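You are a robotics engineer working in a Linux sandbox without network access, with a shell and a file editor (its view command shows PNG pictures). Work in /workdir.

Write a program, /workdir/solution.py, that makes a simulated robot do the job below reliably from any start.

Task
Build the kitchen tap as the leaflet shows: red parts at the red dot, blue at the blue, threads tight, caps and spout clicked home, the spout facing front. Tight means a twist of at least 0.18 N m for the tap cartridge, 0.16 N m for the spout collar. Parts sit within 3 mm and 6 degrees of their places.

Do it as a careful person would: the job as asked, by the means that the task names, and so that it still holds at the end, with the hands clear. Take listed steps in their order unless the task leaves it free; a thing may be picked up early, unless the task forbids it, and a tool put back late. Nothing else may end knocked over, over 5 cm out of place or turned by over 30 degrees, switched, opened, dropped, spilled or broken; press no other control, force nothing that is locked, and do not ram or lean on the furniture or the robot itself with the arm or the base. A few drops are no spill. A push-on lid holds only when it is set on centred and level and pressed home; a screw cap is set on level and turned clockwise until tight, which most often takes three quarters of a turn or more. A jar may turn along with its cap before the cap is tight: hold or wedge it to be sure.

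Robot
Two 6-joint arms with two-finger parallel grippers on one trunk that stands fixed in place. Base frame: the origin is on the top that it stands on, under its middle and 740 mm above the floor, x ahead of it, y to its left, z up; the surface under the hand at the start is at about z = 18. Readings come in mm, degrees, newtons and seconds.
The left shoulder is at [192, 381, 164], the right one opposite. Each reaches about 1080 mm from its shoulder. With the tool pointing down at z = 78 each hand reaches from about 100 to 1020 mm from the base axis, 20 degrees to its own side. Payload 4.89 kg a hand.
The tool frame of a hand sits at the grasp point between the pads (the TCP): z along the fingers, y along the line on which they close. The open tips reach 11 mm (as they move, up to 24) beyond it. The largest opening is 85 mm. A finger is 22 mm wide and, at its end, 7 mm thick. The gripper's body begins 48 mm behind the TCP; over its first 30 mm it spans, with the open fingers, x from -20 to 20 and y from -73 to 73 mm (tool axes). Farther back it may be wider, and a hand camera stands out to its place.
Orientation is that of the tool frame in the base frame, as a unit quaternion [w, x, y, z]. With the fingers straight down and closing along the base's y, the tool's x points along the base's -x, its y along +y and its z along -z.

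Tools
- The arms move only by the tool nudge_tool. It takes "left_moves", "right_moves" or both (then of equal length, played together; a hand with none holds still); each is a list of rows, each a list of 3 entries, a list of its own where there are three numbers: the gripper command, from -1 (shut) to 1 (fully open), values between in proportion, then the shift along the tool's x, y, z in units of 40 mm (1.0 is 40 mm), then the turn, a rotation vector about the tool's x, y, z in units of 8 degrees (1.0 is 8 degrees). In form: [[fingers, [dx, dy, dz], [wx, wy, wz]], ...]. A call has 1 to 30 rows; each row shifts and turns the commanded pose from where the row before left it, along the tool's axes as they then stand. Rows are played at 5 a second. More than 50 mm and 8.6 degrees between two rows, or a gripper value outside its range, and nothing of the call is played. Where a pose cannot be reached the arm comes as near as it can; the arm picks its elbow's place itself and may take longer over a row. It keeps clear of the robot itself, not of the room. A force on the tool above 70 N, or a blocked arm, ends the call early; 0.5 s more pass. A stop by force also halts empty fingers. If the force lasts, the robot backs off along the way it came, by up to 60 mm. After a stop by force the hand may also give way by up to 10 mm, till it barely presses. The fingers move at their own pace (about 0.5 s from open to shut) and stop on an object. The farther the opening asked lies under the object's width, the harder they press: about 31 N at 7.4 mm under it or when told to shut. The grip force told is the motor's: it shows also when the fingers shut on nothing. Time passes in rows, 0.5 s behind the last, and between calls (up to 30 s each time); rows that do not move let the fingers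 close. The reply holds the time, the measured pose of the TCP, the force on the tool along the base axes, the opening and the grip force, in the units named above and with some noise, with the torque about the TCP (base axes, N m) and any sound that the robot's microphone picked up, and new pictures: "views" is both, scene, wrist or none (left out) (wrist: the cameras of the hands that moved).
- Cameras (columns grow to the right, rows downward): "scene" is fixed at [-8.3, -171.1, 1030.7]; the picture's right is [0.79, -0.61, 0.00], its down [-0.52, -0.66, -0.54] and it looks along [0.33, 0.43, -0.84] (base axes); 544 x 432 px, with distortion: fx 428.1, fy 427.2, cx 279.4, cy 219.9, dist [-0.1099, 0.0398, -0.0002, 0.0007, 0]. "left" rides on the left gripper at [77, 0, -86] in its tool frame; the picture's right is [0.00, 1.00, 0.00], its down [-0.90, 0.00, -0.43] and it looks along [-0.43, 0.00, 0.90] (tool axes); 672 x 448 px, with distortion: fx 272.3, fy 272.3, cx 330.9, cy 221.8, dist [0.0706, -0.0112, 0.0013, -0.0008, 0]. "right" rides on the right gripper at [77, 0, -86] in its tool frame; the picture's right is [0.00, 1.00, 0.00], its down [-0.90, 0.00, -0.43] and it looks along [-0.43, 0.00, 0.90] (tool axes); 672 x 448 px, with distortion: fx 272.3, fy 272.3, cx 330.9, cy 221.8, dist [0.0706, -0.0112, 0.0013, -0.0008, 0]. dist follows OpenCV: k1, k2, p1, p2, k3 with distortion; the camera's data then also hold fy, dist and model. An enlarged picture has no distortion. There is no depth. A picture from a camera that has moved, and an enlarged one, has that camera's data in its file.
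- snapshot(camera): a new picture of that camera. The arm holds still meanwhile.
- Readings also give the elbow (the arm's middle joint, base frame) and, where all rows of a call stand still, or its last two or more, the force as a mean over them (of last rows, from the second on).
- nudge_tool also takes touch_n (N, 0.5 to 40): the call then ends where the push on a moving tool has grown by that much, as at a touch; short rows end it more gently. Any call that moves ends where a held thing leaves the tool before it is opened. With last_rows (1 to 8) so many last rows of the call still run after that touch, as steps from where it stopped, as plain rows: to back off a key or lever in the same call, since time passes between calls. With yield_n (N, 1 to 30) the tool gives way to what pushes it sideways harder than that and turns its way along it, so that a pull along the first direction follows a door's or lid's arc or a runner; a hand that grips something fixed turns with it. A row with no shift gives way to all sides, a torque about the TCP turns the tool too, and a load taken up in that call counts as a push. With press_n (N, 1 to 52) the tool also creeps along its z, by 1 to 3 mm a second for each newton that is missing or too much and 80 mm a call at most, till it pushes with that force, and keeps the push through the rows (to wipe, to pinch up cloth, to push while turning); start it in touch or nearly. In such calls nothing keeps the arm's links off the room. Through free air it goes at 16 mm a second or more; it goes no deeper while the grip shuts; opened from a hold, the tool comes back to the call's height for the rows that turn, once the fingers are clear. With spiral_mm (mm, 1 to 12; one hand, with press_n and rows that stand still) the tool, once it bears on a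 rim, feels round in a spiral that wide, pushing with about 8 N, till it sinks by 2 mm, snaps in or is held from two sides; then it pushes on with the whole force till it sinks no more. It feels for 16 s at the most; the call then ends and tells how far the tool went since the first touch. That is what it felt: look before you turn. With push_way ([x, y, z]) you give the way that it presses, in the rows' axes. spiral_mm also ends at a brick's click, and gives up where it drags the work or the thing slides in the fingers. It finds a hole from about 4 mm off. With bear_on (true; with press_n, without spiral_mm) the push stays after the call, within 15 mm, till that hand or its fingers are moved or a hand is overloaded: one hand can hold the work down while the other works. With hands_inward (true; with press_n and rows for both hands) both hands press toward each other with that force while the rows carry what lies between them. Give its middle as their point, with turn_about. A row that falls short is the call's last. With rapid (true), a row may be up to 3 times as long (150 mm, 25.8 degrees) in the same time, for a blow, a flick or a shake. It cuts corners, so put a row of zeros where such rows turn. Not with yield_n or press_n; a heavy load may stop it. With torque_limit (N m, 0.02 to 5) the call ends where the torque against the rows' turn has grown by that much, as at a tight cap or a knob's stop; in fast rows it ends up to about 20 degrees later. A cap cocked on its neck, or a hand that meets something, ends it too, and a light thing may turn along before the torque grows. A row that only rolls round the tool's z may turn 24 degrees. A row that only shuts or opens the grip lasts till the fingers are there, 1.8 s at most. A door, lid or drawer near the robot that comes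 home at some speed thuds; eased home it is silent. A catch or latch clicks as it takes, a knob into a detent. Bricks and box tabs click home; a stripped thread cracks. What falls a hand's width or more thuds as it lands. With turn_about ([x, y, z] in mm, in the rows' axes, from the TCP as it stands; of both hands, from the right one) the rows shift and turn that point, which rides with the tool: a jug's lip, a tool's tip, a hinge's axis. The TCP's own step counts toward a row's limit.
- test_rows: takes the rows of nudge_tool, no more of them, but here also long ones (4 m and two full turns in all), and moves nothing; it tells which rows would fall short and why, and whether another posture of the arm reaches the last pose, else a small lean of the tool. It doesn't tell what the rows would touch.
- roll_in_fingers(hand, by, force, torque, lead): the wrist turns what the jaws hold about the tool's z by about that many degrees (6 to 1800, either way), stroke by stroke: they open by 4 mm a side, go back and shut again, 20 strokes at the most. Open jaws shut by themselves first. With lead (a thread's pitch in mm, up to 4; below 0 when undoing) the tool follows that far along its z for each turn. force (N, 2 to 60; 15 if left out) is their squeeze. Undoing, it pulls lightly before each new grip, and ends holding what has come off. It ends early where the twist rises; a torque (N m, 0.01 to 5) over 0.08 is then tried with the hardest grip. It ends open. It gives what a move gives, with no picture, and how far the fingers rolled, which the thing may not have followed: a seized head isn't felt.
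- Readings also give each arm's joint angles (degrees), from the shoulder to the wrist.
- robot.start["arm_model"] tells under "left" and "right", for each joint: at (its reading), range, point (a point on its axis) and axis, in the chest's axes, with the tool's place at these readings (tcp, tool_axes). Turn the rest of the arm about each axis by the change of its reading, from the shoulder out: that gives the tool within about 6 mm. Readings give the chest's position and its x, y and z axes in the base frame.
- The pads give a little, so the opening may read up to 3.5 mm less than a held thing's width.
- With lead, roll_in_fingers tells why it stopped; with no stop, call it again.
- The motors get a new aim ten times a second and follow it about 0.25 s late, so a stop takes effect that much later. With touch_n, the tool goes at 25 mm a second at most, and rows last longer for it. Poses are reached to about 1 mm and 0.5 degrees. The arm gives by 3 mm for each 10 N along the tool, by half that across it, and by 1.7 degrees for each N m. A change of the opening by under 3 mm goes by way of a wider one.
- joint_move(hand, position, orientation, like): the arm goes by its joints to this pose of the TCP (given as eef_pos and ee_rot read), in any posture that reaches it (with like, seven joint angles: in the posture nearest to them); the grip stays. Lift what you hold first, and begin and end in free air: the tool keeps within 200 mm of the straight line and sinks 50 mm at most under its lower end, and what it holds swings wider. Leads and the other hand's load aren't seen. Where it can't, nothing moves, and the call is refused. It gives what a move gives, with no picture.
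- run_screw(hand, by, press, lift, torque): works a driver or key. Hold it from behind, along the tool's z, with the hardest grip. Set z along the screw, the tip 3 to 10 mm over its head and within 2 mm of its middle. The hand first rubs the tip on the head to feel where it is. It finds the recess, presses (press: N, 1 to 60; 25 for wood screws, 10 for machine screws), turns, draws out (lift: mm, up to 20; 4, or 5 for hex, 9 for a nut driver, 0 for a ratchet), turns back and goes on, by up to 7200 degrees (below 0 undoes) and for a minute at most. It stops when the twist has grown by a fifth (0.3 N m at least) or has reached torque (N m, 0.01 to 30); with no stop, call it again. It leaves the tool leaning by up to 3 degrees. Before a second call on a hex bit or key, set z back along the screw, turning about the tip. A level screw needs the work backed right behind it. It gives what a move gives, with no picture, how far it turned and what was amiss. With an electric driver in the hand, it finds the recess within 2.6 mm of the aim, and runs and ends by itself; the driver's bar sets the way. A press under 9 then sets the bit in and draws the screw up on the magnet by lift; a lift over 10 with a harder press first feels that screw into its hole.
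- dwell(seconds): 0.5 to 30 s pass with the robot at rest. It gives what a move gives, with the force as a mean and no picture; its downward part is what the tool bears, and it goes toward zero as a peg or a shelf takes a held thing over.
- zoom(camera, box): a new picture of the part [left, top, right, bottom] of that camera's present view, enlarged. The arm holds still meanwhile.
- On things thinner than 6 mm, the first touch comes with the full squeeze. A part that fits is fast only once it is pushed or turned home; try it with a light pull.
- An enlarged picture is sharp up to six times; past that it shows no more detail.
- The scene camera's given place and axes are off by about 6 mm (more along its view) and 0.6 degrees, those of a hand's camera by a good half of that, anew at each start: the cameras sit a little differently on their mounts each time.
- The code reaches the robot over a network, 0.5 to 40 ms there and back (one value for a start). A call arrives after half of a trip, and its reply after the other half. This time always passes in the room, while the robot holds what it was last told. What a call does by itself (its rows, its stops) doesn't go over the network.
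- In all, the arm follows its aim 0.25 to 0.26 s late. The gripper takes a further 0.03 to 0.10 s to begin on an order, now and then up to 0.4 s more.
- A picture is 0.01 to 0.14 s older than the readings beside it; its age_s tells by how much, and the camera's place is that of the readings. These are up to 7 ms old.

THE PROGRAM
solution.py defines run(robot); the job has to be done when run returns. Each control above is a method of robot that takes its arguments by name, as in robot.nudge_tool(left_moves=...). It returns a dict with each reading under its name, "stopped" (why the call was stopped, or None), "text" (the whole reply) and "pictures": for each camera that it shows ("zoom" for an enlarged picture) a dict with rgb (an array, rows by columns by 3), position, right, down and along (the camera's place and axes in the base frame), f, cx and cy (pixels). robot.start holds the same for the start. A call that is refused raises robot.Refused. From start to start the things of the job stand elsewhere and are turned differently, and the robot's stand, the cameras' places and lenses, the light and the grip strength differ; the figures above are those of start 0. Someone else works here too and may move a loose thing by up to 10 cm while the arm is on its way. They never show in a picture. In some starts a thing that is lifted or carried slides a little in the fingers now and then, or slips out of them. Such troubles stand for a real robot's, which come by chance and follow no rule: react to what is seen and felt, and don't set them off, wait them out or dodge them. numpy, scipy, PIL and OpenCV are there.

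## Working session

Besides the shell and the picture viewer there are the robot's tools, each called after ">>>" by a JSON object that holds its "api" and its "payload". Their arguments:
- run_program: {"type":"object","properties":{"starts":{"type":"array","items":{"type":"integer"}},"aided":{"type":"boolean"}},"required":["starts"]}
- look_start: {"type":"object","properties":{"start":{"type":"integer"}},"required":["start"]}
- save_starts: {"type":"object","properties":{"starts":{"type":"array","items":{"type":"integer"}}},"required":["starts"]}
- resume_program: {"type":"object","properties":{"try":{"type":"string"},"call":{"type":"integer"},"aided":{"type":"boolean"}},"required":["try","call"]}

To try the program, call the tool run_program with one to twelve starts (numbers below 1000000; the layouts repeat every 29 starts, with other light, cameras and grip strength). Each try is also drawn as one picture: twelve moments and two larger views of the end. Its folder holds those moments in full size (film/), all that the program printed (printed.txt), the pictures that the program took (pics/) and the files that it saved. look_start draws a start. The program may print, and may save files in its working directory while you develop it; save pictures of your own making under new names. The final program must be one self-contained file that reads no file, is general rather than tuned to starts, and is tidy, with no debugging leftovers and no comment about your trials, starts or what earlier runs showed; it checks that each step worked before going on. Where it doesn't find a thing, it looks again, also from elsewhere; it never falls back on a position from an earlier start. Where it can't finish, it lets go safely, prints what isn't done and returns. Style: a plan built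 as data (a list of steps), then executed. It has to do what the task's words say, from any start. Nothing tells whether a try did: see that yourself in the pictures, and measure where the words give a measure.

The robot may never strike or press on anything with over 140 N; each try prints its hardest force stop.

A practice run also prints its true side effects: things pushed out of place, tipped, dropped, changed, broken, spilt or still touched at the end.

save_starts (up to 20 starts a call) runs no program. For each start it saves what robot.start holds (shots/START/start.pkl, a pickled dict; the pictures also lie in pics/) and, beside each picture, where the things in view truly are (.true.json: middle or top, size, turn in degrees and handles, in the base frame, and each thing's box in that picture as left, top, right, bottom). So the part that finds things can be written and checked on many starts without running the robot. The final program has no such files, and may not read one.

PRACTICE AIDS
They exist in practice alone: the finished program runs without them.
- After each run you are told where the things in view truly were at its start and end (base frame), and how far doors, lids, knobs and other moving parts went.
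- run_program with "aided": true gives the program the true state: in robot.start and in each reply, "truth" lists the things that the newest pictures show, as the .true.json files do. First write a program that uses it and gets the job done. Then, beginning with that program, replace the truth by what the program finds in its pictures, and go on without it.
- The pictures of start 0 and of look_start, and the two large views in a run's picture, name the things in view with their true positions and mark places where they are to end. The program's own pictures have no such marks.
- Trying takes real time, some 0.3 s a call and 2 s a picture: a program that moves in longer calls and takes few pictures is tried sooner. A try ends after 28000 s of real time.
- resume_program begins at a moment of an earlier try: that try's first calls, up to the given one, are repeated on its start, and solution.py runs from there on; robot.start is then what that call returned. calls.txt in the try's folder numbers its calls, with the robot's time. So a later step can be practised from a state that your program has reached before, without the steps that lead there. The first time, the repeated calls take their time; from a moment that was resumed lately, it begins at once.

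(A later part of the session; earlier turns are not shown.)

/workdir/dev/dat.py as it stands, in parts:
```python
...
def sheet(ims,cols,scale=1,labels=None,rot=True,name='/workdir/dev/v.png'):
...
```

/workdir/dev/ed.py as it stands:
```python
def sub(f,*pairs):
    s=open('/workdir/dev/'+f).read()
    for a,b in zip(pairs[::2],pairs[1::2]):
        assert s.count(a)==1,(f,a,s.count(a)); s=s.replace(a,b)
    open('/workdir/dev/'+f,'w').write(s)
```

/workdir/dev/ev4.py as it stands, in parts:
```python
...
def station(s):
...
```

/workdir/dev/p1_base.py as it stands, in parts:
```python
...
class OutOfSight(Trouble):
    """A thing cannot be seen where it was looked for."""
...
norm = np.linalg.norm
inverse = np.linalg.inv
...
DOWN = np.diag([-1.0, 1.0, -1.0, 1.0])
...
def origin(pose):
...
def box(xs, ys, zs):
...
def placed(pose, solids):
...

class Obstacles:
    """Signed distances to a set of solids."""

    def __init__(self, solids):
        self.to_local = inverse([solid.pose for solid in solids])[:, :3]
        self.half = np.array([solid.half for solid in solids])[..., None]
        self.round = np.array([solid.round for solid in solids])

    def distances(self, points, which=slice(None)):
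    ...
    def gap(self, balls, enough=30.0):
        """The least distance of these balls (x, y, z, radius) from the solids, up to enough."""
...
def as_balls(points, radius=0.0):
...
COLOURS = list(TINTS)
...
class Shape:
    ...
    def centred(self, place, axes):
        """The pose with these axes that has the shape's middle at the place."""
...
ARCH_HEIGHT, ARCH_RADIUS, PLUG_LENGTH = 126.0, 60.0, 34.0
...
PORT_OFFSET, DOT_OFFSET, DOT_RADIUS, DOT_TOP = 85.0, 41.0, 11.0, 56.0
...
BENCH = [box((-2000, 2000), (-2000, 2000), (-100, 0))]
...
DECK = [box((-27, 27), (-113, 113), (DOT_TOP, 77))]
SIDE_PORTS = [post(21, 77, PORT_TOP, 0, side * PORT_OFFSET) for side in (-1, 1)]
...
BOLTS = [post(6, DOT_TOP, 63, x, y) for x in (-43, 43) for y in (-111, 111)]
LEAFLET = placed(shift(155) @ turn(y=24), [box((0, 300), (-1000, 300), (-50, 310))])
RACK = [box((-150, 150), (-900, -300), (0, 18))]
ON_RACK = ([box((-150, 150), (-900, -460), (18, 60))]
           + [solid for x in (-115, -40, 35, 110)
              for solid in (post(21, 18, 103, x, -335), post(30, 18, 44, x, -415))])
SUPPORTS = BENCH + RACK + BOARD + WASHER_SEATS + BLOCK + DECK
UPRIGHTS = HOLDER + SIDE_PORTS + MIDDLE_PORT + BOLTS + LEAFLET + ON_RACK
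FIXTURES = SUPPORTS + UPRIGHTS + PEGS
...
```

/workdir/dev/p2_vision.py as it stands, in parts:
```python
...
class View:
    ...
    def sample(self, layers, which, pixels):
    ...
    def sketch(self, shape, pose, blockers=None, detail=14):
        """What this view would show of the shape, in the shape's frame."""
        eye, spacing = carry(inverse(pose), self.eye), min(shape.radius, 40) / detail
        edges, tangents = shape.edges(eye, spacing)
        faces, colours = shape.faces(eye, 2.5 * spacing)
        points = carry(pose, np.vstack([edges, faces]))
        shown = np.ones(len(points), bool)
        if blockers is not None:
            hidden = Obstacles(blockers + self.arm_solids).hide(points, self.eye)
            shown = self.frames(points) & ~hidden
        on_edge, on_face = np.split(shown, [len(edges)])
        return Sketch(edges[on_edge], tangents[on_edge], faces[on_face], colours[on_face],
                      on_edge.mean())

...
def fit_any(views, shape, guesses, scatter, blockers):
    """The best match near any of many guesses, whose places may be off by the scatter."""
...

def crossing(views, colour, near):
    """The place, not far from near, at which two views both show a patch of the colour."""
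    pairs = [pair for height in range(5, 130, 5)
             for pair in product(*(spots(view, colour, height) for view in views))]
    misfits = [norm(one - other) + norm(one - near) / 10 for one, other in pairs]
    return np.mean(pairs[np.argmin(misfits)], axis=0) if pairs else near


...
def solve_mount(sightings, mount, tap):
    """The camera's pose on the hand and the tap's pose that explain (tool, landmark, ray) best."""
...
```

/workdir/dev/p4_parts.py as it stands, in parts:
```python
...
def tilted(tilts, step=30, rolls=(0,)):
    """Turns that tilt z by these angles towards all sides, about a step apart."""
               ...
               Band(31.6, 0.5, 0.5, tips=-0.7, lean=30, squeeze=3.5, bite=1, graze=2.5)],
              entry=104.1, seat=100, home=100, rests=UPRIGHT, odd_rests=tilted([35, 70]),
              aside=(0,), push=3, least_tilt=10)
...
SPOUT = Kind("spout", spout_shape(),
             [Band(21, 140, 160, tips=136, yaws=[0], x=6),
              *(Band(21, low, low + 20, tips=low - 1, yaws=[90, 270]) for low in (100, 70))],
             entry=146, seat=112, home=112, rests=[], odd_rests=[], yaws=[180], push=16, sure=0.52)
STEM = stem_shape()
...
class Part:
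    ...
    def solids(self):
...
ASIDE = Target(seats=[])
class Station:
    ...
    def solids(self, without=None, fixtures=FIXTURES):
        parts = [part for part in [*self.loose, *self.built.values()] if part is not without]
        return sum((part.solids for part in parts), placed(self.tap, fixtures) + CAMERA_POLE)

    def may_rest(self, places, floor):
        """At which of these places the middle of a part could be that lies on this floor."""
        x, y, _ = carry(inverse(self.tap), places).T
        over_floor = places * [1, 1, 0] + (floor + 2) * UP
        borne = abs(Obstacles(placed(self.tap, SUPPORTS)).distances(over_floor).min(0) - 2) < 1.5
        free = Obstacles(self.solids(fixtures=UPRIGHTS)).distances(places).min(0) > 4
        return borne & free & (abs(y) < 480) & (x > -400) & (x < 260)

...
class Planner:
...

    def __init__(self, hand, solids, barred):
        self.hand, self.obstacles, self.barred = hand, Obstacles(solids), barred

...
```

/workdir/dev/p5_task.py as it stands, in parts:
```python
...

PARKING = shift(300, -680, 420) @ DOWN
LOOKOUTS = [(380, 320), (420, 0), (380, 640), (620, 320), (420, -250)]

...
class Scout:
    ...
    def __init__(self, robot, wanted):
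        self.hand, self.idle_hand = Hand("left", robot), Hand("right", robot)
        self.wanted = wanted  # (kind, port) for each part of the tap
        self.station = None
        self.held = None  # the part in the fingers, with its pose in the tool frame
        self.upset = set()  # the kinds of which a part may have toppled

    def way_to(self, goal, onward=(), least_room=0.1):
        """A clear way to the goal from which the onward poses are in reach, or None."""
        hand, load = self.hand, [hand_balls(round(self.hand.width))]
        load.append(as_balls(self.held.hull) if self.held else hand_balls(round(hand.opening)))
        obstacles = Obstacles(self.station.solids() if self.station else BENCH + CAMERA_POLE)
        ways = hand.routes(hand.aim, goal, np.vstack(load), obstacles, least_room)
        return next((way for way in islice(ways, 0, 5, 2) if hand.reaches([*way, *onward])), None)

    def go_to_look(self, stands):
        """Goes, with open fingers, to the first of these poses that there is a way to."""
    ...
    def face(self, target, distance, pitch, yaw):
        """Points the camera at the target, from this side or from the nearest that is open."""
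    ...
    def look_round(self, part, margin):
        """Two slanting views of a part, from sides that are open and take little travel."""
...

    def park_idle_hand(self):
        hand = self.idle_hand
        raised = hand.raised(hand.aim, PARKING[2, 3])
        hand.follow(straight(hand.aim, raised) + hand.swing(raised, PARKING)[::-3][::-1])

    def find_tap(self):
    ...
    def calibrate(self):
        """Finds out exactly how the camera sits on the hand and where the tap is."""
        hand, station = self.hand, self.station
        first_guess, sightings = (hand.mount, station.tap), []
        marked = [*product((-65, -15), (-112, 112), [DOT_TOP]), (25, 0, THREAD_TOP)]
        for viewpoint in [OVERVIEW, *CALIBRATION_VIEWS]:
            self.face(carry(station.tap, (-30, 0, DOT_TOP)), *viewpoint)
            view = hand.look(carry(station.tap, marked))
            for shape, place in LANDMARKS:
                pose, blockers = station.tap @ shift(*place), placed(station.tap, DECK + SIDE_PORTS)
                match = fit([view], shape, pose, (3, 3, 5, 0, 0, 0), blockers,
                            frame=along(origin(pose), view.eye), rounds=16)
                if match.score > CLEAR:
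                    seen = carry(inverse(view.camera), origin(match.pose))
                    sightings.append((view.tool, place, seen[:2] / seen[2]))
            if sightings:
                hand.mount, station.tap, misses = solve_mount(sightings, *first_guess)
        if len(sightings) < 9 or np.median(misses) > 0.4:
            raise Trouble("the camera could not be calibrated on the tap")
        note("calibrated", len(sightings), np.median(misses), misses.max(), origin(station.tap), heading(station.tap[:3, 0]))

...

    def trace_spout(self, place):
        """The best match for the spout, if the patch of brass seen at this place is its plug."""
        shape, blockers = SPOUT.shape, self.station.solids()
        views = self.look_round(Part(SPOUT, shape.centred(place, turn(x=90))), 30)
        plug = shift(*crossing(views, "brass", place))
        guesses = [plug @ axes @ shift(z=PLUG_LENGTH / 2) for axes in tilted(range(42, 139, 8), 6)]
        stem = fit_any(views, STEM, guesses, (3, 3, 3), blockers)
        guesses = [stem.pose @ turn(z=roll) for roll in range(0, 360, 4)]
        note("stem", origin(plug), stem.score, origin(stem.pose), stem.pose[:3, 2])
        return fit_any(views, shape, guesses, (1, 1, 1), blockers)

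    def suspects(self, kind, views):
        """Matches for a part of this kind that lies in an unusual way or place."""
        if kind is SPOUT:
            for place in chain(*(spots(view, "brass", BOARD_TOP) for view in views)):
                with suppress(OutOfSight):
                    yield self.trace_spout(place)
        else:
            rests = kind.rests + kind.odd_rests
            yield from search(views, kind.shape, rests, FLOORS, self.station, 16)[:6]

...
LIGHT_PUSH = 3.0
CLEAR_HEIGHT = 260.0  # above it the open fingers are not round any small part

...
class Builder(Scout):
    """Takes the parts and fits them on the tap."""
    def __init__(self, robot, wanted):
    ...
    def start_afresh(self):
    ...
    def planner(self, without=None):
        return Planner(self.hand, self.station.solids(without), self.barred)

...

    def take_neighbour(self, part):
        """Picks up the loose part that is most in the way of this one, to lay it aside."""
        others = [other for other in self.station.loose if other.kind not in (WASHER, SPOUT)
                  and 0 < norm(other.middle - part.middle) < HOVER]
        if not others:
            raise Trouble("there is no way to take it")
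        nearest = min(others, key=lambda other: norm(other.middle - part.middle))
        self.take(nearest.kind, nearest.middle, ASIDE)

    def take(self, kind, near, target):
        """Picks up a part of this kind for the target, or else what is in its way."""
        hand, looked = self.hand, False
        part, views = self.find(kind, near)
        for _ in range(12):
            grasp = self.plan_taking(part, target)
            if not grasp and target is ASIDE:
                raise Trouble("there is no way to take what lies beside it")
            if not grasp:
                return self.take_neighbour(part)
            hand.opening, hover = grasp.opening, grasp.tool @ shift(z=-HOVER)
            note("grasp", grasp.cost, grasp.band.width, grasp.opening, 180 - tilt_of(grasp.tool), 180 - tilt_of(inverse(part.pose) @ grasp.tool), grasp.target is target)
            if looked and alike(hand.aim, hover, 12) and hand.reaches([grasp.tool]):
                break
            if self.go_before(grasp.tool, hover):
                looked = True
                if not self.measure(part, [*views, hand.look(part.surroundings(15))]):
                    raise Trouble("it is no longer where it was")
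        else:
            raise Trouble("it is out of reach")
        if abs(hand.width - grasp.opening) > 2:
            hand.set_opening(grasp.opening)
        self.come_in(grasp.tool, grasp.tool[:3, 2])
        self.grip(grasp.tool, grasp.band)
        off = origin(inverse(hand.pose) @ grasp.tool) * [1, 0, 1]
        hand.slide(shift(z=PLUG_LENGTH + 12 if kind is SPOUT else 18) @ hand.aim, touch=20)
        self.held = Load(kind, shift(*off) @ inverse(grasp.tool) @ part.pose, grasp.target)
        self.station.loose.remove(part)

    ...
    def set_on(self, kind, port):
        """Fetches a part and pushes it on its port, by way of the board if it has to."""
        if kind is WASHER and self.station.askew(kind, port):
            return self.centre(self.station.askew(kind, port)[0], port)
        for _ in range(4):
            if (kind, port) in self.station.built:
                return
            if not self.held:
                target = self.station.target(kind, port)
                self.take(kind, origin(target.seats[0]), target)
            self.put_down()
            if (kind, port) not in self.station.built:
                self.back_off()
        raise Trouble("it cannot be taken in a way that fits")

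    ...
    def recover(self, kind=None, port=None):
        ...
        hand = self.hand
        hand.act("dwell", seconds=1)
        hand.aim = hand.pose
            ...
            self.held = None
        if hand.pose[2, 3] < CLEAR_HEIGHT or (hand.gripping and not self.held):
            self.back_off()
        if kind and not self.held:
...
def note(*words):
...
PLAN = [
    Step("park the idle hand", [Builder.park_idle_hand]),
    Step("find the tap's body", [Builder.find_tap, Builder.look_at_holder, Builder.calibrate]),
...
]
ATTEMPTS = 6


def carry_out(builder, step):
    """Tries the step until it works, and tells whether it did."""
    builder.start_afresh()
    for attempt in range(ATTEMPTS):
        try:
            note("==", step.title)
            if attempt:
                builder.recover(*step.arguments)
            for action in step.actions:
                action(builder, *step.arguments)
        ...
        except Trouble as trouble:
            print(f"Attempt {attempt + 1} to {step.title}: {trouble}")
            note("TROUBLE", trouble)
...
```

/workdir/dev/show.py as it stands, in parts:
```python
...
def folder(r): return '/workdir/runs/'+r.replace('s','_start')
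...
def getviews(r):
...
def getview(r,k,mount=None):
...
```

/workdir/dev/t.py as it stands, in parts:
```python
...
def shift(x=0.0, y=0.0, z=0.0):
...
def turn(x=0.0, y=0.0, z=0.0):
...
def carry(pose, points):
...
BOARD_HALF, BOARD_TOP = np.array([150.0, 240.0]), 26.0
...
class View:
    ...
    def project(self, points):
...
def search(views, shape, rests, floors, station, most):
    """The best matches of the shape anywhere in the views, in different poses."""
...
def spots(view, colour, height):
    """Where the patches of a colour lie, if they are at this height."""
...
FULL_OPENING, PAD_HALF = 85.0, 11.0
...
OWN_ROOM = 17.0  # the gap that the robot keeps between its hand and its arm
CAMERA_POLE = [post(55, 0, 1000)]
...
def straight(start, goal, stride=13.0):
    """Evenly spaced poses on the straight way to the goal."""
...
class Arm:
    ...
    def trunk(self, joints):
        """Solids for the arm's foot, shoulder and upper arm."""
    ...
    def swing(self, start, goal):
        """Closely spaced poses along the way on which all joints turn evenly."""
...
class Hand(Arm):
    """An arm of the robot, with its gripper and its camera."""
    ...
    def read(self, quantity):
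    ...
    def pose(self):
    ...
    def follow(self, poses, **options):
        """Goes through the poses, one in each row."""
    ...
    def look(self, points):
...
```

```bash
cd /workdir/dev; cat wrap.py; cat torture.py; cat mk.sh; ls /workdir /workdir/runs 2>/dev/null | head -50
```

```text
# ---- development wrapper ----
import pickle as _pk, time as _tm, traceback as _tb
_run = run
_S = {'clock': 0, 'n': 0, 'pics': 0}
def _f(w):
    if isinstance(w, np.ndarray): return str(np.round(w, 2).tolist()).replace(' ', '')
    if isinstance(w, (float, np.floating)): return '%.2f' % w
    return str(w)
def note(*words):
    with open('log.txt', 'a') as f: f.write('%d %.0f p%d ' % (_S['n'], _S['clock'], _S['pics'] - 1) + ' '.join(map(_f, words)) + '\n')
_ask, _look = Hand.ask, Hand.look
def _ask2(self, tool, **a):
    _S['n'] += 1
    try: r = _ask(self, tool, **a)
    except Trouble as e: note('REFUSED', tool, e); raise
    _S['clock'] = r.get('clock', _S['clock']); h = self.name
    extra = [l for l in r['text'].split('\n') if not l.startswith(('left', 'right', 'chest', 'clock', 'stops so far'))]
    with open('trace.txt', 'a') as f:
        f.write('%d %.1f %s %s ' % (_S['n'], _S['clock'], tool, {k: (len(v) if 'moves' in k else v) for k, v in a.items() if k not in ('like', 'orientation', 'hand', 'position', 'push_way', 'camera', 'box')}) + ' '.join(str(r.get(h + '_' + k, '')).replace(' ', '') for k in ('eef_pos', 'ft_force', 'wrist_torque', 'width', 'grip_force', 'joint angles')) + ' ' + (str(extra)[:400] if tool != 'zoom' else '') + '\n')
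    if tool == 'test_rows' and 'short' in r['text']: note('short', r['text'][:200].replace('\n', ' '))
    if 'heard' in r['text']: note([l for l in extra if 'heard' in l])
    if tool == 'zoom': _S['last'] = r
    return r
def _look2(self, points):
    v = _look(self, points); r = _S.pop('last'); p = dict(r['pictures']['zoom']); p['png'] = cv2.imencode('.png', p.pop('rgb'))[1]
    with open('views.pkl', 'ab') as f: _pk.dump(dict(picture=p, tool=v.tool, mount=self.mount, w=self.width, joints=self.joints, truth=r.get('truth'), n=_S['n']), f)
    _S['pics'] += 1
    return v
Hand.ask, Hand.look = _ask2, _look2
_fit = fit
def fit(views, shape, pose, spread, blockers, *a, **k):
    m = _fit(views, shape, pose, spread, blockers, *a, **k)
    name = [q.name for q in SEARCH_ORDER + [SPOUT] if q.shape is shape]
    if name and k.get('rounds') != 12:
        with open('fits.pkl', 'ab') as f: _pk.dump(dict(pic=_S['pics'] - 1, nviews=len(views), kind=name[0], prior=pose, spread=spread, score=m.score, pose=m.pose), f)
    return m
def run(robot):
    t0 = _tm.process_time()
    try: _run(robot)
    finally: print('clock', _S['clock'], 'calls', _S['n'], 'pics', _S['pics'], 'cpu', round(_tm.process_time() - t0))
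"""usage: torture.py '{start: (kinds to drop, steps to keep or None)}' -> builds solution.py"""
import sys,pickle,os
cfg=eval(sys.argv[1]); key={}
for s,c in cfg.items():
    p=pickle.load(open(f'/workdir/shots/{s}/start.pkl','rb')); key[(*p['left_eef_pos'],*p['right_eef_pos'],*(float(x) for x in p['pictures']['scene']['rgb'].mean((0,1))))]=(s,*c)
open('/workdir/dev/x_torture.py','w').write(f'_CFG={key!r}\n'+'''
_run2, _go = run, Builder.go_before
def _go2(self, tool, stand):
    name = self.held and self.held.target.port and (self.held.kind.name.split()[-1][:4] + self.held.target.port[0])
    hit = [d for d in _S['drops'] if name and d[0] == name]
    way = hit and self.way_to(stand, onward=[tool])
    if not way: return _go(self, tool, stand)
    _S['drops'].remove(hit[0]); _, share, tip = hit[0]; h = self.hand
    h.follow(way[:max(1, int(share * len(way)))])
    for t in (tip, -tip):
        w = t and self.way_to(h.aim @ turn(y=t), least_room=6)
        if w: h.follow(w); break
    note('DROP', name, self.carried().middle, tilt_of(self.carried().pose))
    h.set_opening(min(85, h.width + 25))
    raise Trouble('dropped on purpose')
Builder.go_before = _go2
_bring = Builder.bring_over
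def _bring2(self):
    tool = _bring(self); hit = [d for d in _S['drops'] if self.held.kind is WASHER and d[0] == 'skew' + (self.held.target.port or ' ')[0]]
    if hit:
        _S['drops'].remove(hit[0]); note('SKEW', hit[0]); self.hand.settle(shift(*hit[0][1:]) @ self.hand.aim)
    return tool
Builder.bring_over = _bring2
_carry_out = carry_out
def carry_out(builder, step):
    if not _carry_out(builder, step):
        print('FAILED', step.title); builder.give_up()
        if step.arguments and step.arguments[0] in CARTRIDGE.values(): return False
    return True
def run(robot):
    global ATTEMPTS, carry_out
    p = robot.start; me = np.r_[p['left_eef_pos'], p['right_eef_pos'], p['pictures']['scene']['rgb'].mean((0, 1))]; s, _S['drops'], keep = _CFG[min(_CFG, key=lambda k: norm(me - k))]; print('torture', s, _S['drops'])
    ATTEMPTS = 3 if keep and 'spou' in keep else 4
    if keep:
        inner = carry_out
        carry_out = lambda b, st: inner(b, st) if not st.arguments or (st.title.startswith('fit') and st.arguments[0].name.split()[-1][:4] in keep) else True
    _run2(robot)
''')
os.system('sh /workdir/dev/mk.sh x_torture.py')
cd /workdir/dev; cat p1_base.py p2_vision.py p3_arm.py p4_*.py p5_*.py > t.py; cat t.py wrap.py $1 > ../solution.py
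/workdir:
dev
pics
runs
shots
solution.py
start0

/workdir/runs:
002_start1
004_start0
005_start0
006_start0
007_start0
008_start0
009_start0
010_start0
011_start0
011_start29
011_start58
012_start1
012_start7
013_start10
013_start11
013_start13
013_start2
013_start20
013_start23
013_start26
013_start28
013_start3
013_start5
013_start6
013_start8
014_start20
014_start8
015_start20
016_start0
016_start10
017_start1
017_start10
017_start17
017_start2
017_start20
017_start22
017_start24
017_start26
017_start28
017_start3
```

```bash
cd /workdir/dev; cat show.py | head -40; cat mc.py; ls ../runs | grep 024; grep -n -A22 'DROP' ../runs/024_start1/log.txt | cut -c1-170 | grep -v ' from ' | head -40
```

```text
from ev import *
import glob
KINDS={k.name:k for k in SEARCH_ORDER+[SPOUT]}
def many(f):
    o=[]
    with open(f,'rb') as h:
        while True:
            try: o.append(pickle.load(h))
            except EOFError: return o
def folder(r): return '/workdir/runs/'+r.replace('s','_start')
@cache
def getviews(r):
    return many(folder(r)+'/views.pkl')
def getview(r,k,mount=None):
    v=dict(getviews(r)[k]); v['picture']=dict(v['picture']); v['picture']['rgb']=cv2.imdecode(v['picture']['png'],1); return v,mkview(v,mount)
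if __name__=='__main__':
    ims=[];lab=[];raw=sys.argv[1]=='raw'
    for a in sys.argv[1+raw:]:
        r,ks=a.split(':')
        for k in map(int,ks.split(',')):
            v,V=getview(r,k)
            if raw: ims.append(v['picture']['rgb']); lab.append(f'{r} {k}'); continue
            F=[f for f in many(folder(r)+'/fits.pkl') if f['pic']==k]
            for tag,f,p in [('prior',F[0],F[0]['prior'])]+[('%.2f'%f['score'],f,f['pose']) for f in F[-2:]]:
                ims.append(draw(V,v['picture']['rgb'],KINDS[f['kind']].shape,p,[],size=400)); lab.append(f'{r} {k} {tag}')
    sheet(ims,2 if raw and len(ims)<5 else 3,(.9 if len(ims)<5 else .62) if raw else 1,lab)
from ev4 import *
rng=np.random.default_rng(int(sys.argv[1])); T0=time.time(); out=[]
ORDER=('washer','cartridge','shroud','handle','cap','collar','spout')
TILTS=dict(washer=[0],cartridge=[77,100],shroud=[0,0,90,180],handle=[0,0,0,180],cap=[0,0,90,180],collar=[0,0,0,90,180])
def stage(s,nm,j):
    st=station(s)
    for n in ORDER:
        ps=sorted([p for p in st.loose if p.kind.name.endswith(n)],key=lambda p:-p.middle[1])
        for i,(p,port) in enumerate(zip(ps,('red','blue') if n not in('collar','spout') else ('middle',))):
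            if n==nm and i==min(j,len(ps)-1): return st,p,port
            k=p.kind; st.loose.remove(p); p.pose=st.on_port(port,k.home)@turn(z=k.yaws[0]); st.built[k,port]=p
def solve(st,p,port):
    ARM.aim=np.eye(4); B=Builder.__new__(Builder); B.hand=ARM; B.station=st; B.barred=[]; tg=st.target(p.kind,port)
    try: g=B.plan_taking(p,tg); return 'ok' if g.target is tg else 'aside%d'%round(tilt_of(g.target.seats[0]))
    except Trouble: return 'NONE'
if __name__=='__main__':
  while time.time()-T0<float(sys.argv[2]):
    s,nm,j=rng.integers(29),ORDER[rng.integers(6)],rng.integers(2); st,p,port=stage(s,nm,j); k=p.kind; tilt=rng.choice(TILTS[nm]); m0=p.middle
    for _ in range(200):
        c=m0+(origin(st.on_port(port,0))-m0)*rng.uniform(0,.7)+np.r_[rng.normal(size=2)*35,0]
        fl=[f for f in FLOORS if abs(Obstacles(placed(st.tap,SUPPORTS)).distances(np.array([[*c[:2],f+2]])).min()-2)<.01]
        if not fl: continue
        p.pose=k.shape.set_down(k.shape.centred(c,turn(z=rng.uniform(0,360))@turn(y=tilt)),fl[0])
        if Obstacles(st.solids(p)).gap(as_balls(np.vstack([p.hull,p.middle])))>-.1: break
    else: continue
    t0=time.time(); r=solve(st,p,port); out.append((s,nm,j,p.pose,tilt,r))
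    if r!='ok' and not (tilt==180 and r=='aside'): print(s,nm,port,tilt,r,carry(inverse(st.tap),p.middle).round(),'floor',fl[0],'r',round(norm((p.middle-ARM.base)[:2])),'yaw',round(heading(p.pose[:3,2])),round(time.time()-t0),'s',flush=True)
    pickle.dump(out,open(f'mc{sys.argv[1]}.pkl','wb'))
024_start0
024_start1
024_start12
024_start21
024_start3
024_start5
024_start7
024_start8
22:51 86 p13 DROP collm [451.15,378.24,137.9] 0.16
23-52 88 p13 ['heard: thud']
24-52 88 p13 TROUBLE dropped on purpose
25-52 88 p13 == fit the collar at the middle port
28-60 100 p15 examine collar 0.36 [-0.26,-0.94,-9.53] [10.11,-6.53,-9.63]
29-68 109 p19   seen red cartridge 0.68 [124.35,644.32,12.29] 99.82
30-68 109 p19   seen blue cartridge 0.64 [394.45,157.55,38.0] 0.00
31-68 109 p19   seen collar 0.61 [453.55,377.32,35.0] 0.00
32-68 109 p19   seen handle 0.48 [431.86,635.07,34.0] 0.00
33-68 109 p19   seen handle 0.44 [223.49,361.87,34.0] 0.00
34-68 109 p19   seen washer 0.75 [234.25,636.24,36.5] 0.00
35-68 109 p19   seen washer 0.73 [233.97,245.19,36.5] 0.00
36-68 109 p19   seen shroud 0.64 [434.5,300.28,39.2] 0.00
37-68 109 p19   seen shroud 0.58 [444.44,543.8,39.2] 0.00
38-68 109 p19   seen red cap 0.59 [261.99,489.94,34.5] 0.00
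39-68 109 p19   seen blue cap 0.85 [243.11,283.9,34.5] 0.00
42-77 138 p22 study collar 0.91 0.61 [450.95,378.25,35.36] 0.36
43-77 138 p22 measure collar 0.91 [450.97,378.21,35.31] 0.46 26.00
44-77 138 p22 grasp 12.05 41.50 54.50 0.00 0.00 True
--
64:125 315 p28 DROP spoum [500.35,295.15,255.17] 1.95
65-126 316 p28 ['heard: thud']
66-126 316 p28 TROUBLE dropped on purpose
67-126 316 p28 == fit the spout at the middle port
70-133 326 p30 examine spout 0.23 [-3.06,0.89,12.6] [-2.61,-9.14,94.29]
71-137 342 p31 spout 0.34 48.36
72-145 349 p35   seen red cartridge 0.66 [123.52,643.77,12.24] 99.88
73-145 349 p35   seen blue cartridge 0.63 [393.77,158.95,38.0] 0.00
74-145 349 p35   seen handle 0.46 [222.55,362.79,34.0] 0.00
75-145 349 p35   seen handle 0.46 [430.34,634.54,34.0] 0.00
76-145 349 p35   seen washer 0.72 [233.1,245.91,36.5] 0.00
77-145 349 p35   seen washer 0.71 [233.58,635.77,36.5] 0.00
78-145 349 p35   seen shroud 0.59 [443.54,543.54,39.2] 0.00
79-145 349 p35   seen shroud 0.58 [433.46,302.15,39.2] 0.00
80-145 349 p35   seen red cap 0.61 [261.58,489.5,34.5] 0.00
81-145 349 p35   seen blue cap 0.83 [242.23,284.8,34.5] 0.00
84-151 374 p37 stem [389.41,121.15,35.0] 0.48 [375.11,107.77,29.51] [0.31,-0.77,-0.56]
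85-151 374 p37   suspect spout 0.32 [449.55,77.1,-28.32] 123.09
```

```bash
cd /workdir/dev; cat > sp1.py <<'E'
from show import *
def near(r):
    L=open(folder(r)+'/log.txt').read().split('\n'); i=[k for k,l in enumerate(L) if 'DROP spou' in l]
    i=i[0] if i else [k for k,l in enumerate(L) if 'TROUBLE' in l][0]
    return int([l for l in L[i:] if ' seen ' in l or 'stem' in l or 'suspect' in l][0].split()[2][1:])
for r in ('024s0','024s1','024s7','024s12'):
    p=near(r); print(r,p)
    for k in range(p-4,p+1):
        v,V=getview(r,k); print(' ',k,spots(V,'brass',BOARD_TOP)[:,:2].round().tolist(),[(t['name'],t.get('middle'),t.get('size')) for t in v['truth'] if t['name'].endswith('spout')])
E
OMP_NUM_THREADS=1 python3 sp1.py; OMP_NUM_THREADS=1 python3 show.py raw 024s1:32,36,37 024s7:32
```

```text
024s0 35
  31 [] [('tap spout', None, [28.0, 147.0, 230.0])]
  32 [[362.0, 170.0]] [('tap spout', None, [28.0, 147.0, 230.0])]
  33 [[144.0, 265.0]] [('tap spout', None, [28.0, 147.0, 230.0])]
  34 [[361.0, 308.0]] [('tap spout', None, [28.0, 147.0, 230.0])]
  35 [] [('tap spout', None, [28.0, 147.0, 230.0])]
024s1 35
  31 [[380.0, 234.0], [392.0, 168.0]] [('tap spout', None, [28.0, 147.0, 230.0])]
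  32 [[362.0, 372.0], [395.0, 239.0], [386.0, 165.0]] [('tap spout', None, [28.0, 147.0, 230.0])]
  33 [] [('tap spout', None, [28.0, 147.0, 230.0])]
  34 [[361.0, 509.0]] [('tap spout', None, [28.0, 147.0, 230.0])]
  35 [[106.0, 643.0], [139.0, 644.0]] [('tap spout', None, [28.0, 147.0, 230.0])]
024s7 40
  36 [[297.0, -82.0], [513.0, 58.0]] [('tap spout', None, [28.0, 147.0, 230.0])]
  37 [[361.0, 120.0], [511.0, 60.0]] [('tap spout', None, [28.0, 147.0, 230.0])]
  38 [] [('tap spout', None, [28.0, 147.0, 230.0])]
  39 [[362.0, 259.0]] [('tap spout', None, [28.0, 147.0, 230.0])]
  40 [] [('tap spout', None, [28.0, 147.0, 230.0])]
024s12 26
  22 [] [('tap spout', None, [28.0, 147.0, 230.0])]
  23 [[361.0, 169.0]] [('tap spout', None, [28.0, 147.0, 230.0])]
  24 [[144.0, 80.0]] [('tap spout', None, [28.0, 147.0, 230.0])]
  25 [[361.0, 308.0], [383.0, 507.0]] [('tap spout', None, [28.0, 147.0, 230.0])]
  26 [] [('tap spout', None, [28.0, 147.0, 230.0])]
```

View /workdir/dev/v.png

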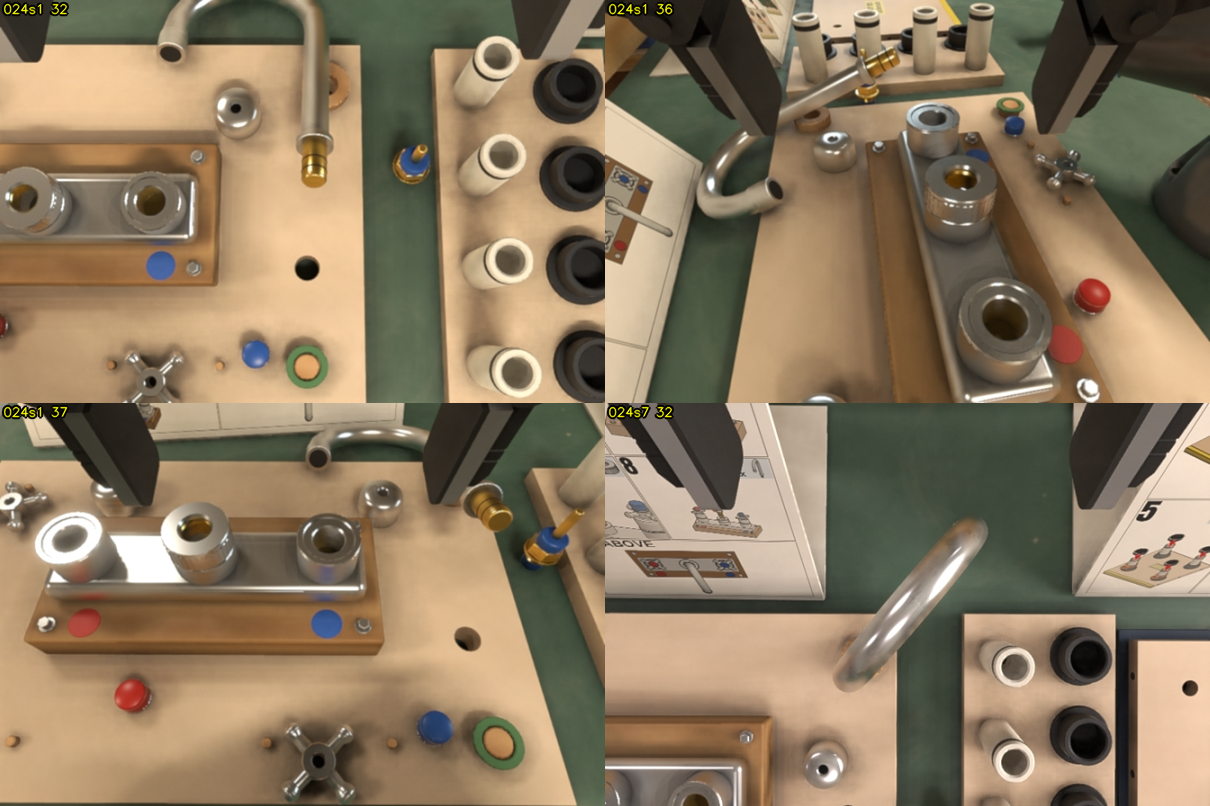

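```bash
cd /workdir/dev; cat > lf.py <<'E'
from show import *
import re
ims=[];lab=[]
for r in ('023s4','023s5','023s7','023s9','023s13','023s14','023s15','023s19','023s20','023s23','024s0','024s21'):
    L=open(folder(r)+'/log.txt').read()
    k=int(re.search(r'p(\d+) spout ',L).group(1)); m=re.search(r'calibrated.*\[(.*)\] (\S+)',L); tap=shift(*eval(m.group(1)))@turn(z=float(m.group(2)))
    v,V=getview(r,k,getviews(r)[-1]['mount']); xs,ys=np.meshgrid(np.arange(380,80,-1.),np.arange(-100,-500,-1.),indexing='ij')
    P=V.project(carry(tap,np.dstack([xs,ys,0*xs]))).astype(np.float32); im=cv2.remap(v['picture']['rgb'],P[...,0],P[...,1],cv2.INTER_LINEAR)
    for y in (-210,-420): im[:,-100-y]=(255,0,0)
    im[380-155]=(255,0,0)
    ims.append(im); lab.append(r)
sheet(ims,4,.8,lab)
E
OMP_NUM_THREADS=1 python3 lf.py
```

```text
(no output)
```

View /workdir/dev/v.png

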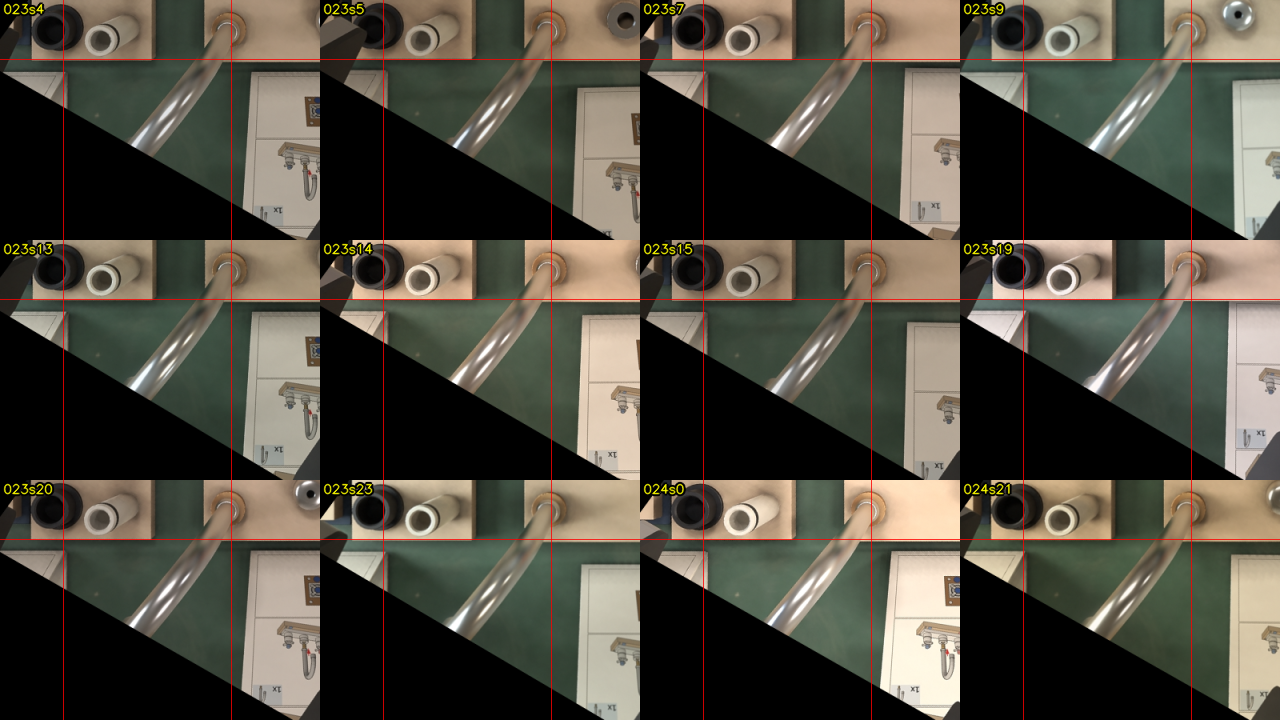

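```bash
cd /workdir/dev; mkdir -p old4; cp p[1-5]_*.py old4/; cat > e1.py <<'E'
from ed import sub
sub('p1_base.py','''LEAFLET = placed(shift(155) @ turn(y=24), [box((0, 300), (-1000, 300), (-50, 310))])
''','''LEAFLETS = placed(shift(155) @ turn(y=24),
                  [box((0, 300), ys, (-50, 310)) for ys in ((-1000, -405), (-200, 300))])
''','BOLTS + LEAFLET + ON_RACK','BOLTS + LEAFLETS + ON_RACK',
'''class Obstacles:''','''def swollen(solids, margin):
    return [solid._replace(half=solid.half + margin) for solid in solids]


class Obstacles:''')
sub('p2_vision.py','''        if blockers is not None:
''','''        if blockers is not None and len(points):
''','''                      on_edge.mean())''','''                      on_edge.sum() / max(len(edges), 1))''',
'''def crossing(views, colour, near):
    """The place, not far from near, at which two views both show a patch of the colour."""
    pairs = [pair for height in range(5, 130, 5)
             for pair in product(*(spots(view, colour, height) for view in views))]
    misfits = [norm(one - other) + norm(one - near) / 10 for one, other in pairs]
    return np.mean(pairs[np.argmin(misfits)], axis=0) if pairs else near
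''','''def crossing(views, colour, near):
    """The point on the first view's line of sight to near at which all views show the colour."""
    line = near + np.outer(np.linspace(-0.05, 0.25, 100), views[0].eye - near)
    shares = [view.sample(view.colour_shares, COLOURS.index(colour), view.project(line))
              for view in views]
    return softmax(8 * sum(shares)) @ line
''')
sub('p4_parts.py','''placed(self.tap, fixtures) + CAMERA_POLE)

''','''placed(self.tap, fixtures))

    def takes_in(self, places):
        """Which of these places are in the area where loose parts are looked for."""
        x, y, _ = carry(inverse(self.tap), places).T
        return (abs(y) < 480) & (x > -400) & (x < 300)

''','''        x, y, _ = carry(inverse(self.tap), places).T
        over_floor''','''        over_floor''','''borne & free & (abs(y) < 480) & (x > -400) & (x < 260)''','''borne & free & self.takes_in(places)''',
'odd_rests=tilted([35, 70]),','odd_rests=tilted([35, 60, 82]),')
sub('p5_task.py','''PARKING = shift(300, -680, 420) @ DOWN
''','''PARKING = {"left": shift(-260, 720, 420) @ turn(z=140) @ DOWN, "right": shift(300, -680, 420) @ DOWN}
''','''Hand("left", robot), Hand("right", robot)''','''Hand("right", robot), Hand("left", robot)''',
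'''    def way_to(self''','''    def obstacles(self, without=None):
        """What the working arm has to keep clear of."""
        robot = CAMERA_POLE + swollen(self.idle_hand.trunk(self.idle_hand.joints), OWN_ROOM)
        return Obstacles(robot + (self.station.solids(without) if self.station else BENCH))

    def way_to(self''','''        obstacles = Obstacles(self.station.solids() if self.station else BENCH + CAMERA_POLE)
''','','np.vstack(load), obstacles, least_room','np.vstack(load), self.obstacles(), least_room',
'''    def park_idle_hand(self):
        hand = self.idle_hand
        raised = hand.raised(hand.aim, PARKING[2, 3])
        hand.follow(straight(hand.aim, raised) + hand.swing(raised, PARKING)[::-3][::-1])
''','''    def use_hand(self, name="left"):
        """Goes on with this hand, after parking the other one."""
        if self.hand.name != name:
            self.go_to_look([PARKING[self.hand.name]])
            self.hand, self.idle_hand = self.idle_hand, self.hand
''',
'''        first_guess, sightings = (hand.mount, station.tap), []
''','''        tap, given_mount, sightings = station.tap, hand.mount, []
''','''            self.face(carry(station.tap, (-30, 0, DOT_TOP)), *viewpoint)
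            view = hand.look(carry(station.tap, marked))''','''            self.face(carry(tap, (-30, 0, DOT_TOP)), *viewpoint)
            view = hand.look(carry(tap, marked))''','''station.tap @ shift(*place), placed(station.tap, DECK + SIDE_PORTS)''','''tap @ shift(*place), placed(tap, DECK + SIDE_PORTS)''',
'''hand.mount, station.tap, misses = solve_mount(sightings, *first_guess)''','''hand.mount, tap, misses = solve_mount(sightings, given_mount, station.tap)''',
'''        note("calibrated"''','''        station.tap = tap
        note("calibrated"''',
'''    def trace_spout(self, place):
        """The best match for the spout, if the patch of brass seen at this place is its plug."""
        shape, blockers = SPOUT.shape, self.station.solids()
        views = self.look_round(Part(SPOUT, shape.centred(place, turn(x=90))), 30)
        plug = shift(*crossing(views, "brass", place))
        guesses = [plug @ axes @ shift(z=PLUG_LENGTH / 2) for axes in tilted(range(42, 139, 8), 6)]
        stem = fit_any(views, STEM, guesses, (3, 3, 3), blockers)
        guesses = [stem.pose @ turn(z=roll) for roll in range(0, 360, 4)]
        note("stem", origin(plug), stem.score, origin(stem.pose), stem.pose[:3, 2])
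        return fit_any(views, shape, guesses, (1, 1, 1), blockers)
''','''    def trace_spout(self, view, place):
        """The best match for the spout, if the patch of brass seen at this place is its plug."""
        shape, blockers = SPOUT.shape, self.station.solids()
        views = [view, *self.look_round(Part(SPOUT, shape.centred(place, turn(x=90))), 30)]
        plug, taken = shift(*crossing(views, "brass", place)), Obstacles(blockers)

        def best(piece, poses, scatter):
            free = [pose for pose in poses if taken.gap(as_balls(carry(pose, piece.hull))) > -12]
            if not free:
                raise OutOfSight("there is no room for the spout")
            return fit_any(views, piece, free, scatter, blockers)

        turns = tilted(range(42, 139, 8), 6)
        stem = best(STEM, [plug @ axes @ shift(z=PLUG_LENGTH / 2) for axes in turns], 3)
        note("stem", origin(plug), stem.score, origin(stem.pose), stem.pose[:3, 2])
        return best(shape, [stem.pose @ turn(z=roll) for roll in range(0, 360, 4)], 1)
''','''            for place in chain(*(spots(view, "brass", BOARD_TOP) for view in views)):
                with suppress(OutOfSight):
                    yield self.trace_spout(place)
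''','''            for view in views:
                for place in filter(self.station.takes_in, spots(view, "brass", BOARD_TOP)):
                    with suppress(OutOfSight):
                        yield self.trace_spout(view, place)
''','self.station.solids(without), self.barred)','self.obstacles(without), self.barred)',
'''CLEAR_HEIGHT = 260.0''','''LEAST_REACH = 230.0  # nearer than this to its own foot, an arm is in its own way
CLEAR_HEIGHT = 260.0''',
'''    def take_neighbour(self, part):
        """Picks up the loose part that is most in the way of this one, to lay it aside."""
''','''    def make_way(self, part):
        """Picks up, to lay it aside, this part with the other hand or the part most in its way."""
        if norm((part.middle - self.hand.base)[:2]) < LEAST_REACH:
            self.use_hand(self.idle_hand.name)
            self.calibrate()
            return self.take(part.kind, part.middle, ASIDE)
''','''        self.take(nearest.kind, nearest.middle, ASIDE)''','''        return self.take(nearest.kind, nearest.middle, ASIDE)''','self.take_neighbour(part)','self.make_way(part)',
'''                target = self.station.target(kind, port)
''','''                self.use_hand("left")
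                target = self.station.target(kind, port)
''','''        if hand.pose[2, 3] < CLEAR_HEIGHT or (hand.gripping and not self.held):
''','''        among_parts = hand.opening < FULL_OPENING and hand.pose[2, 3] < CLEAR_HEIGHT
        if among_parts or (hand.gripping and not self.held):
''','[Builder.park_idle_hand]','[Builder.use_hand]',
'''    builder.start_afresh()
    for attempt in range(ATTEMPTS):
        try:
            note("==", step.title)
            if attempt:
''','''    builder.start_afresh()
    troubles = Counter()
    while troubles.total() < ATTEMPTS and REPEATS not in troubles.values():
        try:
            note("==", step.title)
            if troubles:
''','''            print(f"Attempt {attempt + 1} to {step.title}: {trouble}")''','''            troubles[str(trouble)] += 1
            print(f"Attempt {troubles.total()} to {step.title}: {trouble}")''','ATTEMPTS = 6\n','ATTEMPTS, REPEATS = 7, 3  # how often a step may fail in all, and in the same way\n')
sub('p4_parts.py','''    def __init__(self, hand, solids, barred):
        self.hand, self.obstacles, self.barred = hand, Obstacles(solids), barred''','''    def __init__(self, hand, obstacles, barred):
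        self.hand, self.obstacles, self.barred = hand, obstacles, barred''')
E
python3 e1.py; sh mk.sh; cat ev4.py; grep -n "def \|^[A-Z]" ev.py; ls ../runs/023_start4 ../runs/023_start4/film
```

```text
from ev import *
L=pickle.load(open('layouts.pkl','rb'))
def station(s):
    l=L[s]; off=round([t for t in l if t['name']=='tap spout'][0]['centre'][1]+11,-1); st=Station(shift(348,240+off))
    for t in l:
        k=t['name'].split()[-1]; col='red' if t['centre'][1]>240+off else 'blue'
        kind=dict(cartridge=CARTRIDGE[col],shroud=SHROUD,handle=HANDLE,cap=CAP[col],collar=COLLAR).get(k)
        if not kind: continue
        R=turn(z=t['yaw'])@turn(y=t['tilt'])
        if t['tilt']>2:
            c=[p for (ss,n),v in SV.items() if ss==s for sc,p in v[:1] if k[:4] in n and norm(carry(p,kind.shape.middle)-t['centre'])<6]
            if k=='cartridge' and c: R=pose_of(axes=c[0])
            elif k!='cartridge':
                peg=min((carry(st.tap,(*p,30)) for p in SMALL_PEGS),key=lambda p:norm(p-t['centre'])); a=heading(t['centre']-peg); R=turn(z=a)@turn(y=t['tilt'])@turn(z=t['yaw']-a)
        st.loose.append(Part(kind,shift(*t['centre'])@R@shift(*-kind.shape.middle)))
    for p in WASHER_PEGS: st.loose.append(Part(WASHER,st.tap@shift(*p,35)))
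    st.loose.append(Part(SPOUT,st.tap@shift(*SPOUT_HOLDER)@turn(z=-40)@turn(y=2.3)))
    return st
SV={**pickle.load(open('sv1.pkl','rb')),**pickle.load(open('sv7.pkl','rb'))}
if __name__=='__main__':
  for s in (list(map(int,sys.argv[1:])) or range(29)):
    st=station(s); o=''; T=time.time()
    for nm in('washer','cartridge','shroud','handle','cap','collar','spout'):
        ps=sorted([p for p in st.loose if p.kind.name.endswith(nm)],key=lambda p:-p.middle[1])
        for p,port in zip(ps,('red','blue') if nm not in('collar','spout') else ('middle',)):
            k=p.kind; seats=[st.on_port(port,k.seat)@turn(z=y) for y in k.yaws]; t0=time.time(); ARM.aim=np.eye(4); B=Builder.__new__(Builder); B.hand=ARM; B.station=st; B.barred=[]; pl=B.planner(p); tg=st.target(k,port)
            try:
                g=B.plan_taking(p,tg); o+=' ASIDE'*(g.target is not tg); ln=180-tilt_of(inverse(p.pose)@g.tool)
                if ln>25 or g.band is not k.bands[0]: o+=f" {nm[:4]}(r{norm((p.middle-ARM.base)[:2]):.0f} c{g.cost:.0f} w{g.band.width} {time.time()-t0:.0f}s b{ln:.0f} t{180-tilt_of(g.tool):.0f} p{g.opening-g.band.width:.0f} g{ARM.gap(g.tool,hand_balls(g.opening),pl.obstacles):.1f})"
            except Trouble as e: o+=f' {nm}:NONE{p.middle.round()}'
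            st.loose.remove(p); p.pose=st.on_port(port,k.home)@turn(z=k.yaws[0]); st.built[k,port]=p
    print(s,round(time.time()-T),o,flush=True)
6:def fingers(w):
9:ARM=Arm('left',pickle.load(open('/workdir/shots/0/start.pkl','rb')))
10:def mkview(v,mount=None): return View(v['picture'],v['tool'],v['mount'] if mount is None else mount,placed(v['tool'],finger_solids(min(85,v['w'])))+ARM.trunk(v['joints']))
11:def calibrate(d):
21:def draw(view,rgb,shape,pose,bl=None,crop=True,size=300):
../runs/023_start4:
calls.txt
film
film.png
fits.pkl
log.txt
pics
printed.txt
solution.py
trace.txt
views.pkl

../runs/023_start4/film:
00_0s.png
01_29s.png
02_77s.png
03_96s.png
04_127s.png
05_167s.png
06_210s.png
07_390s.png
08_566s.png
09_663s.png
10_824s.png
11_1039s.png
```

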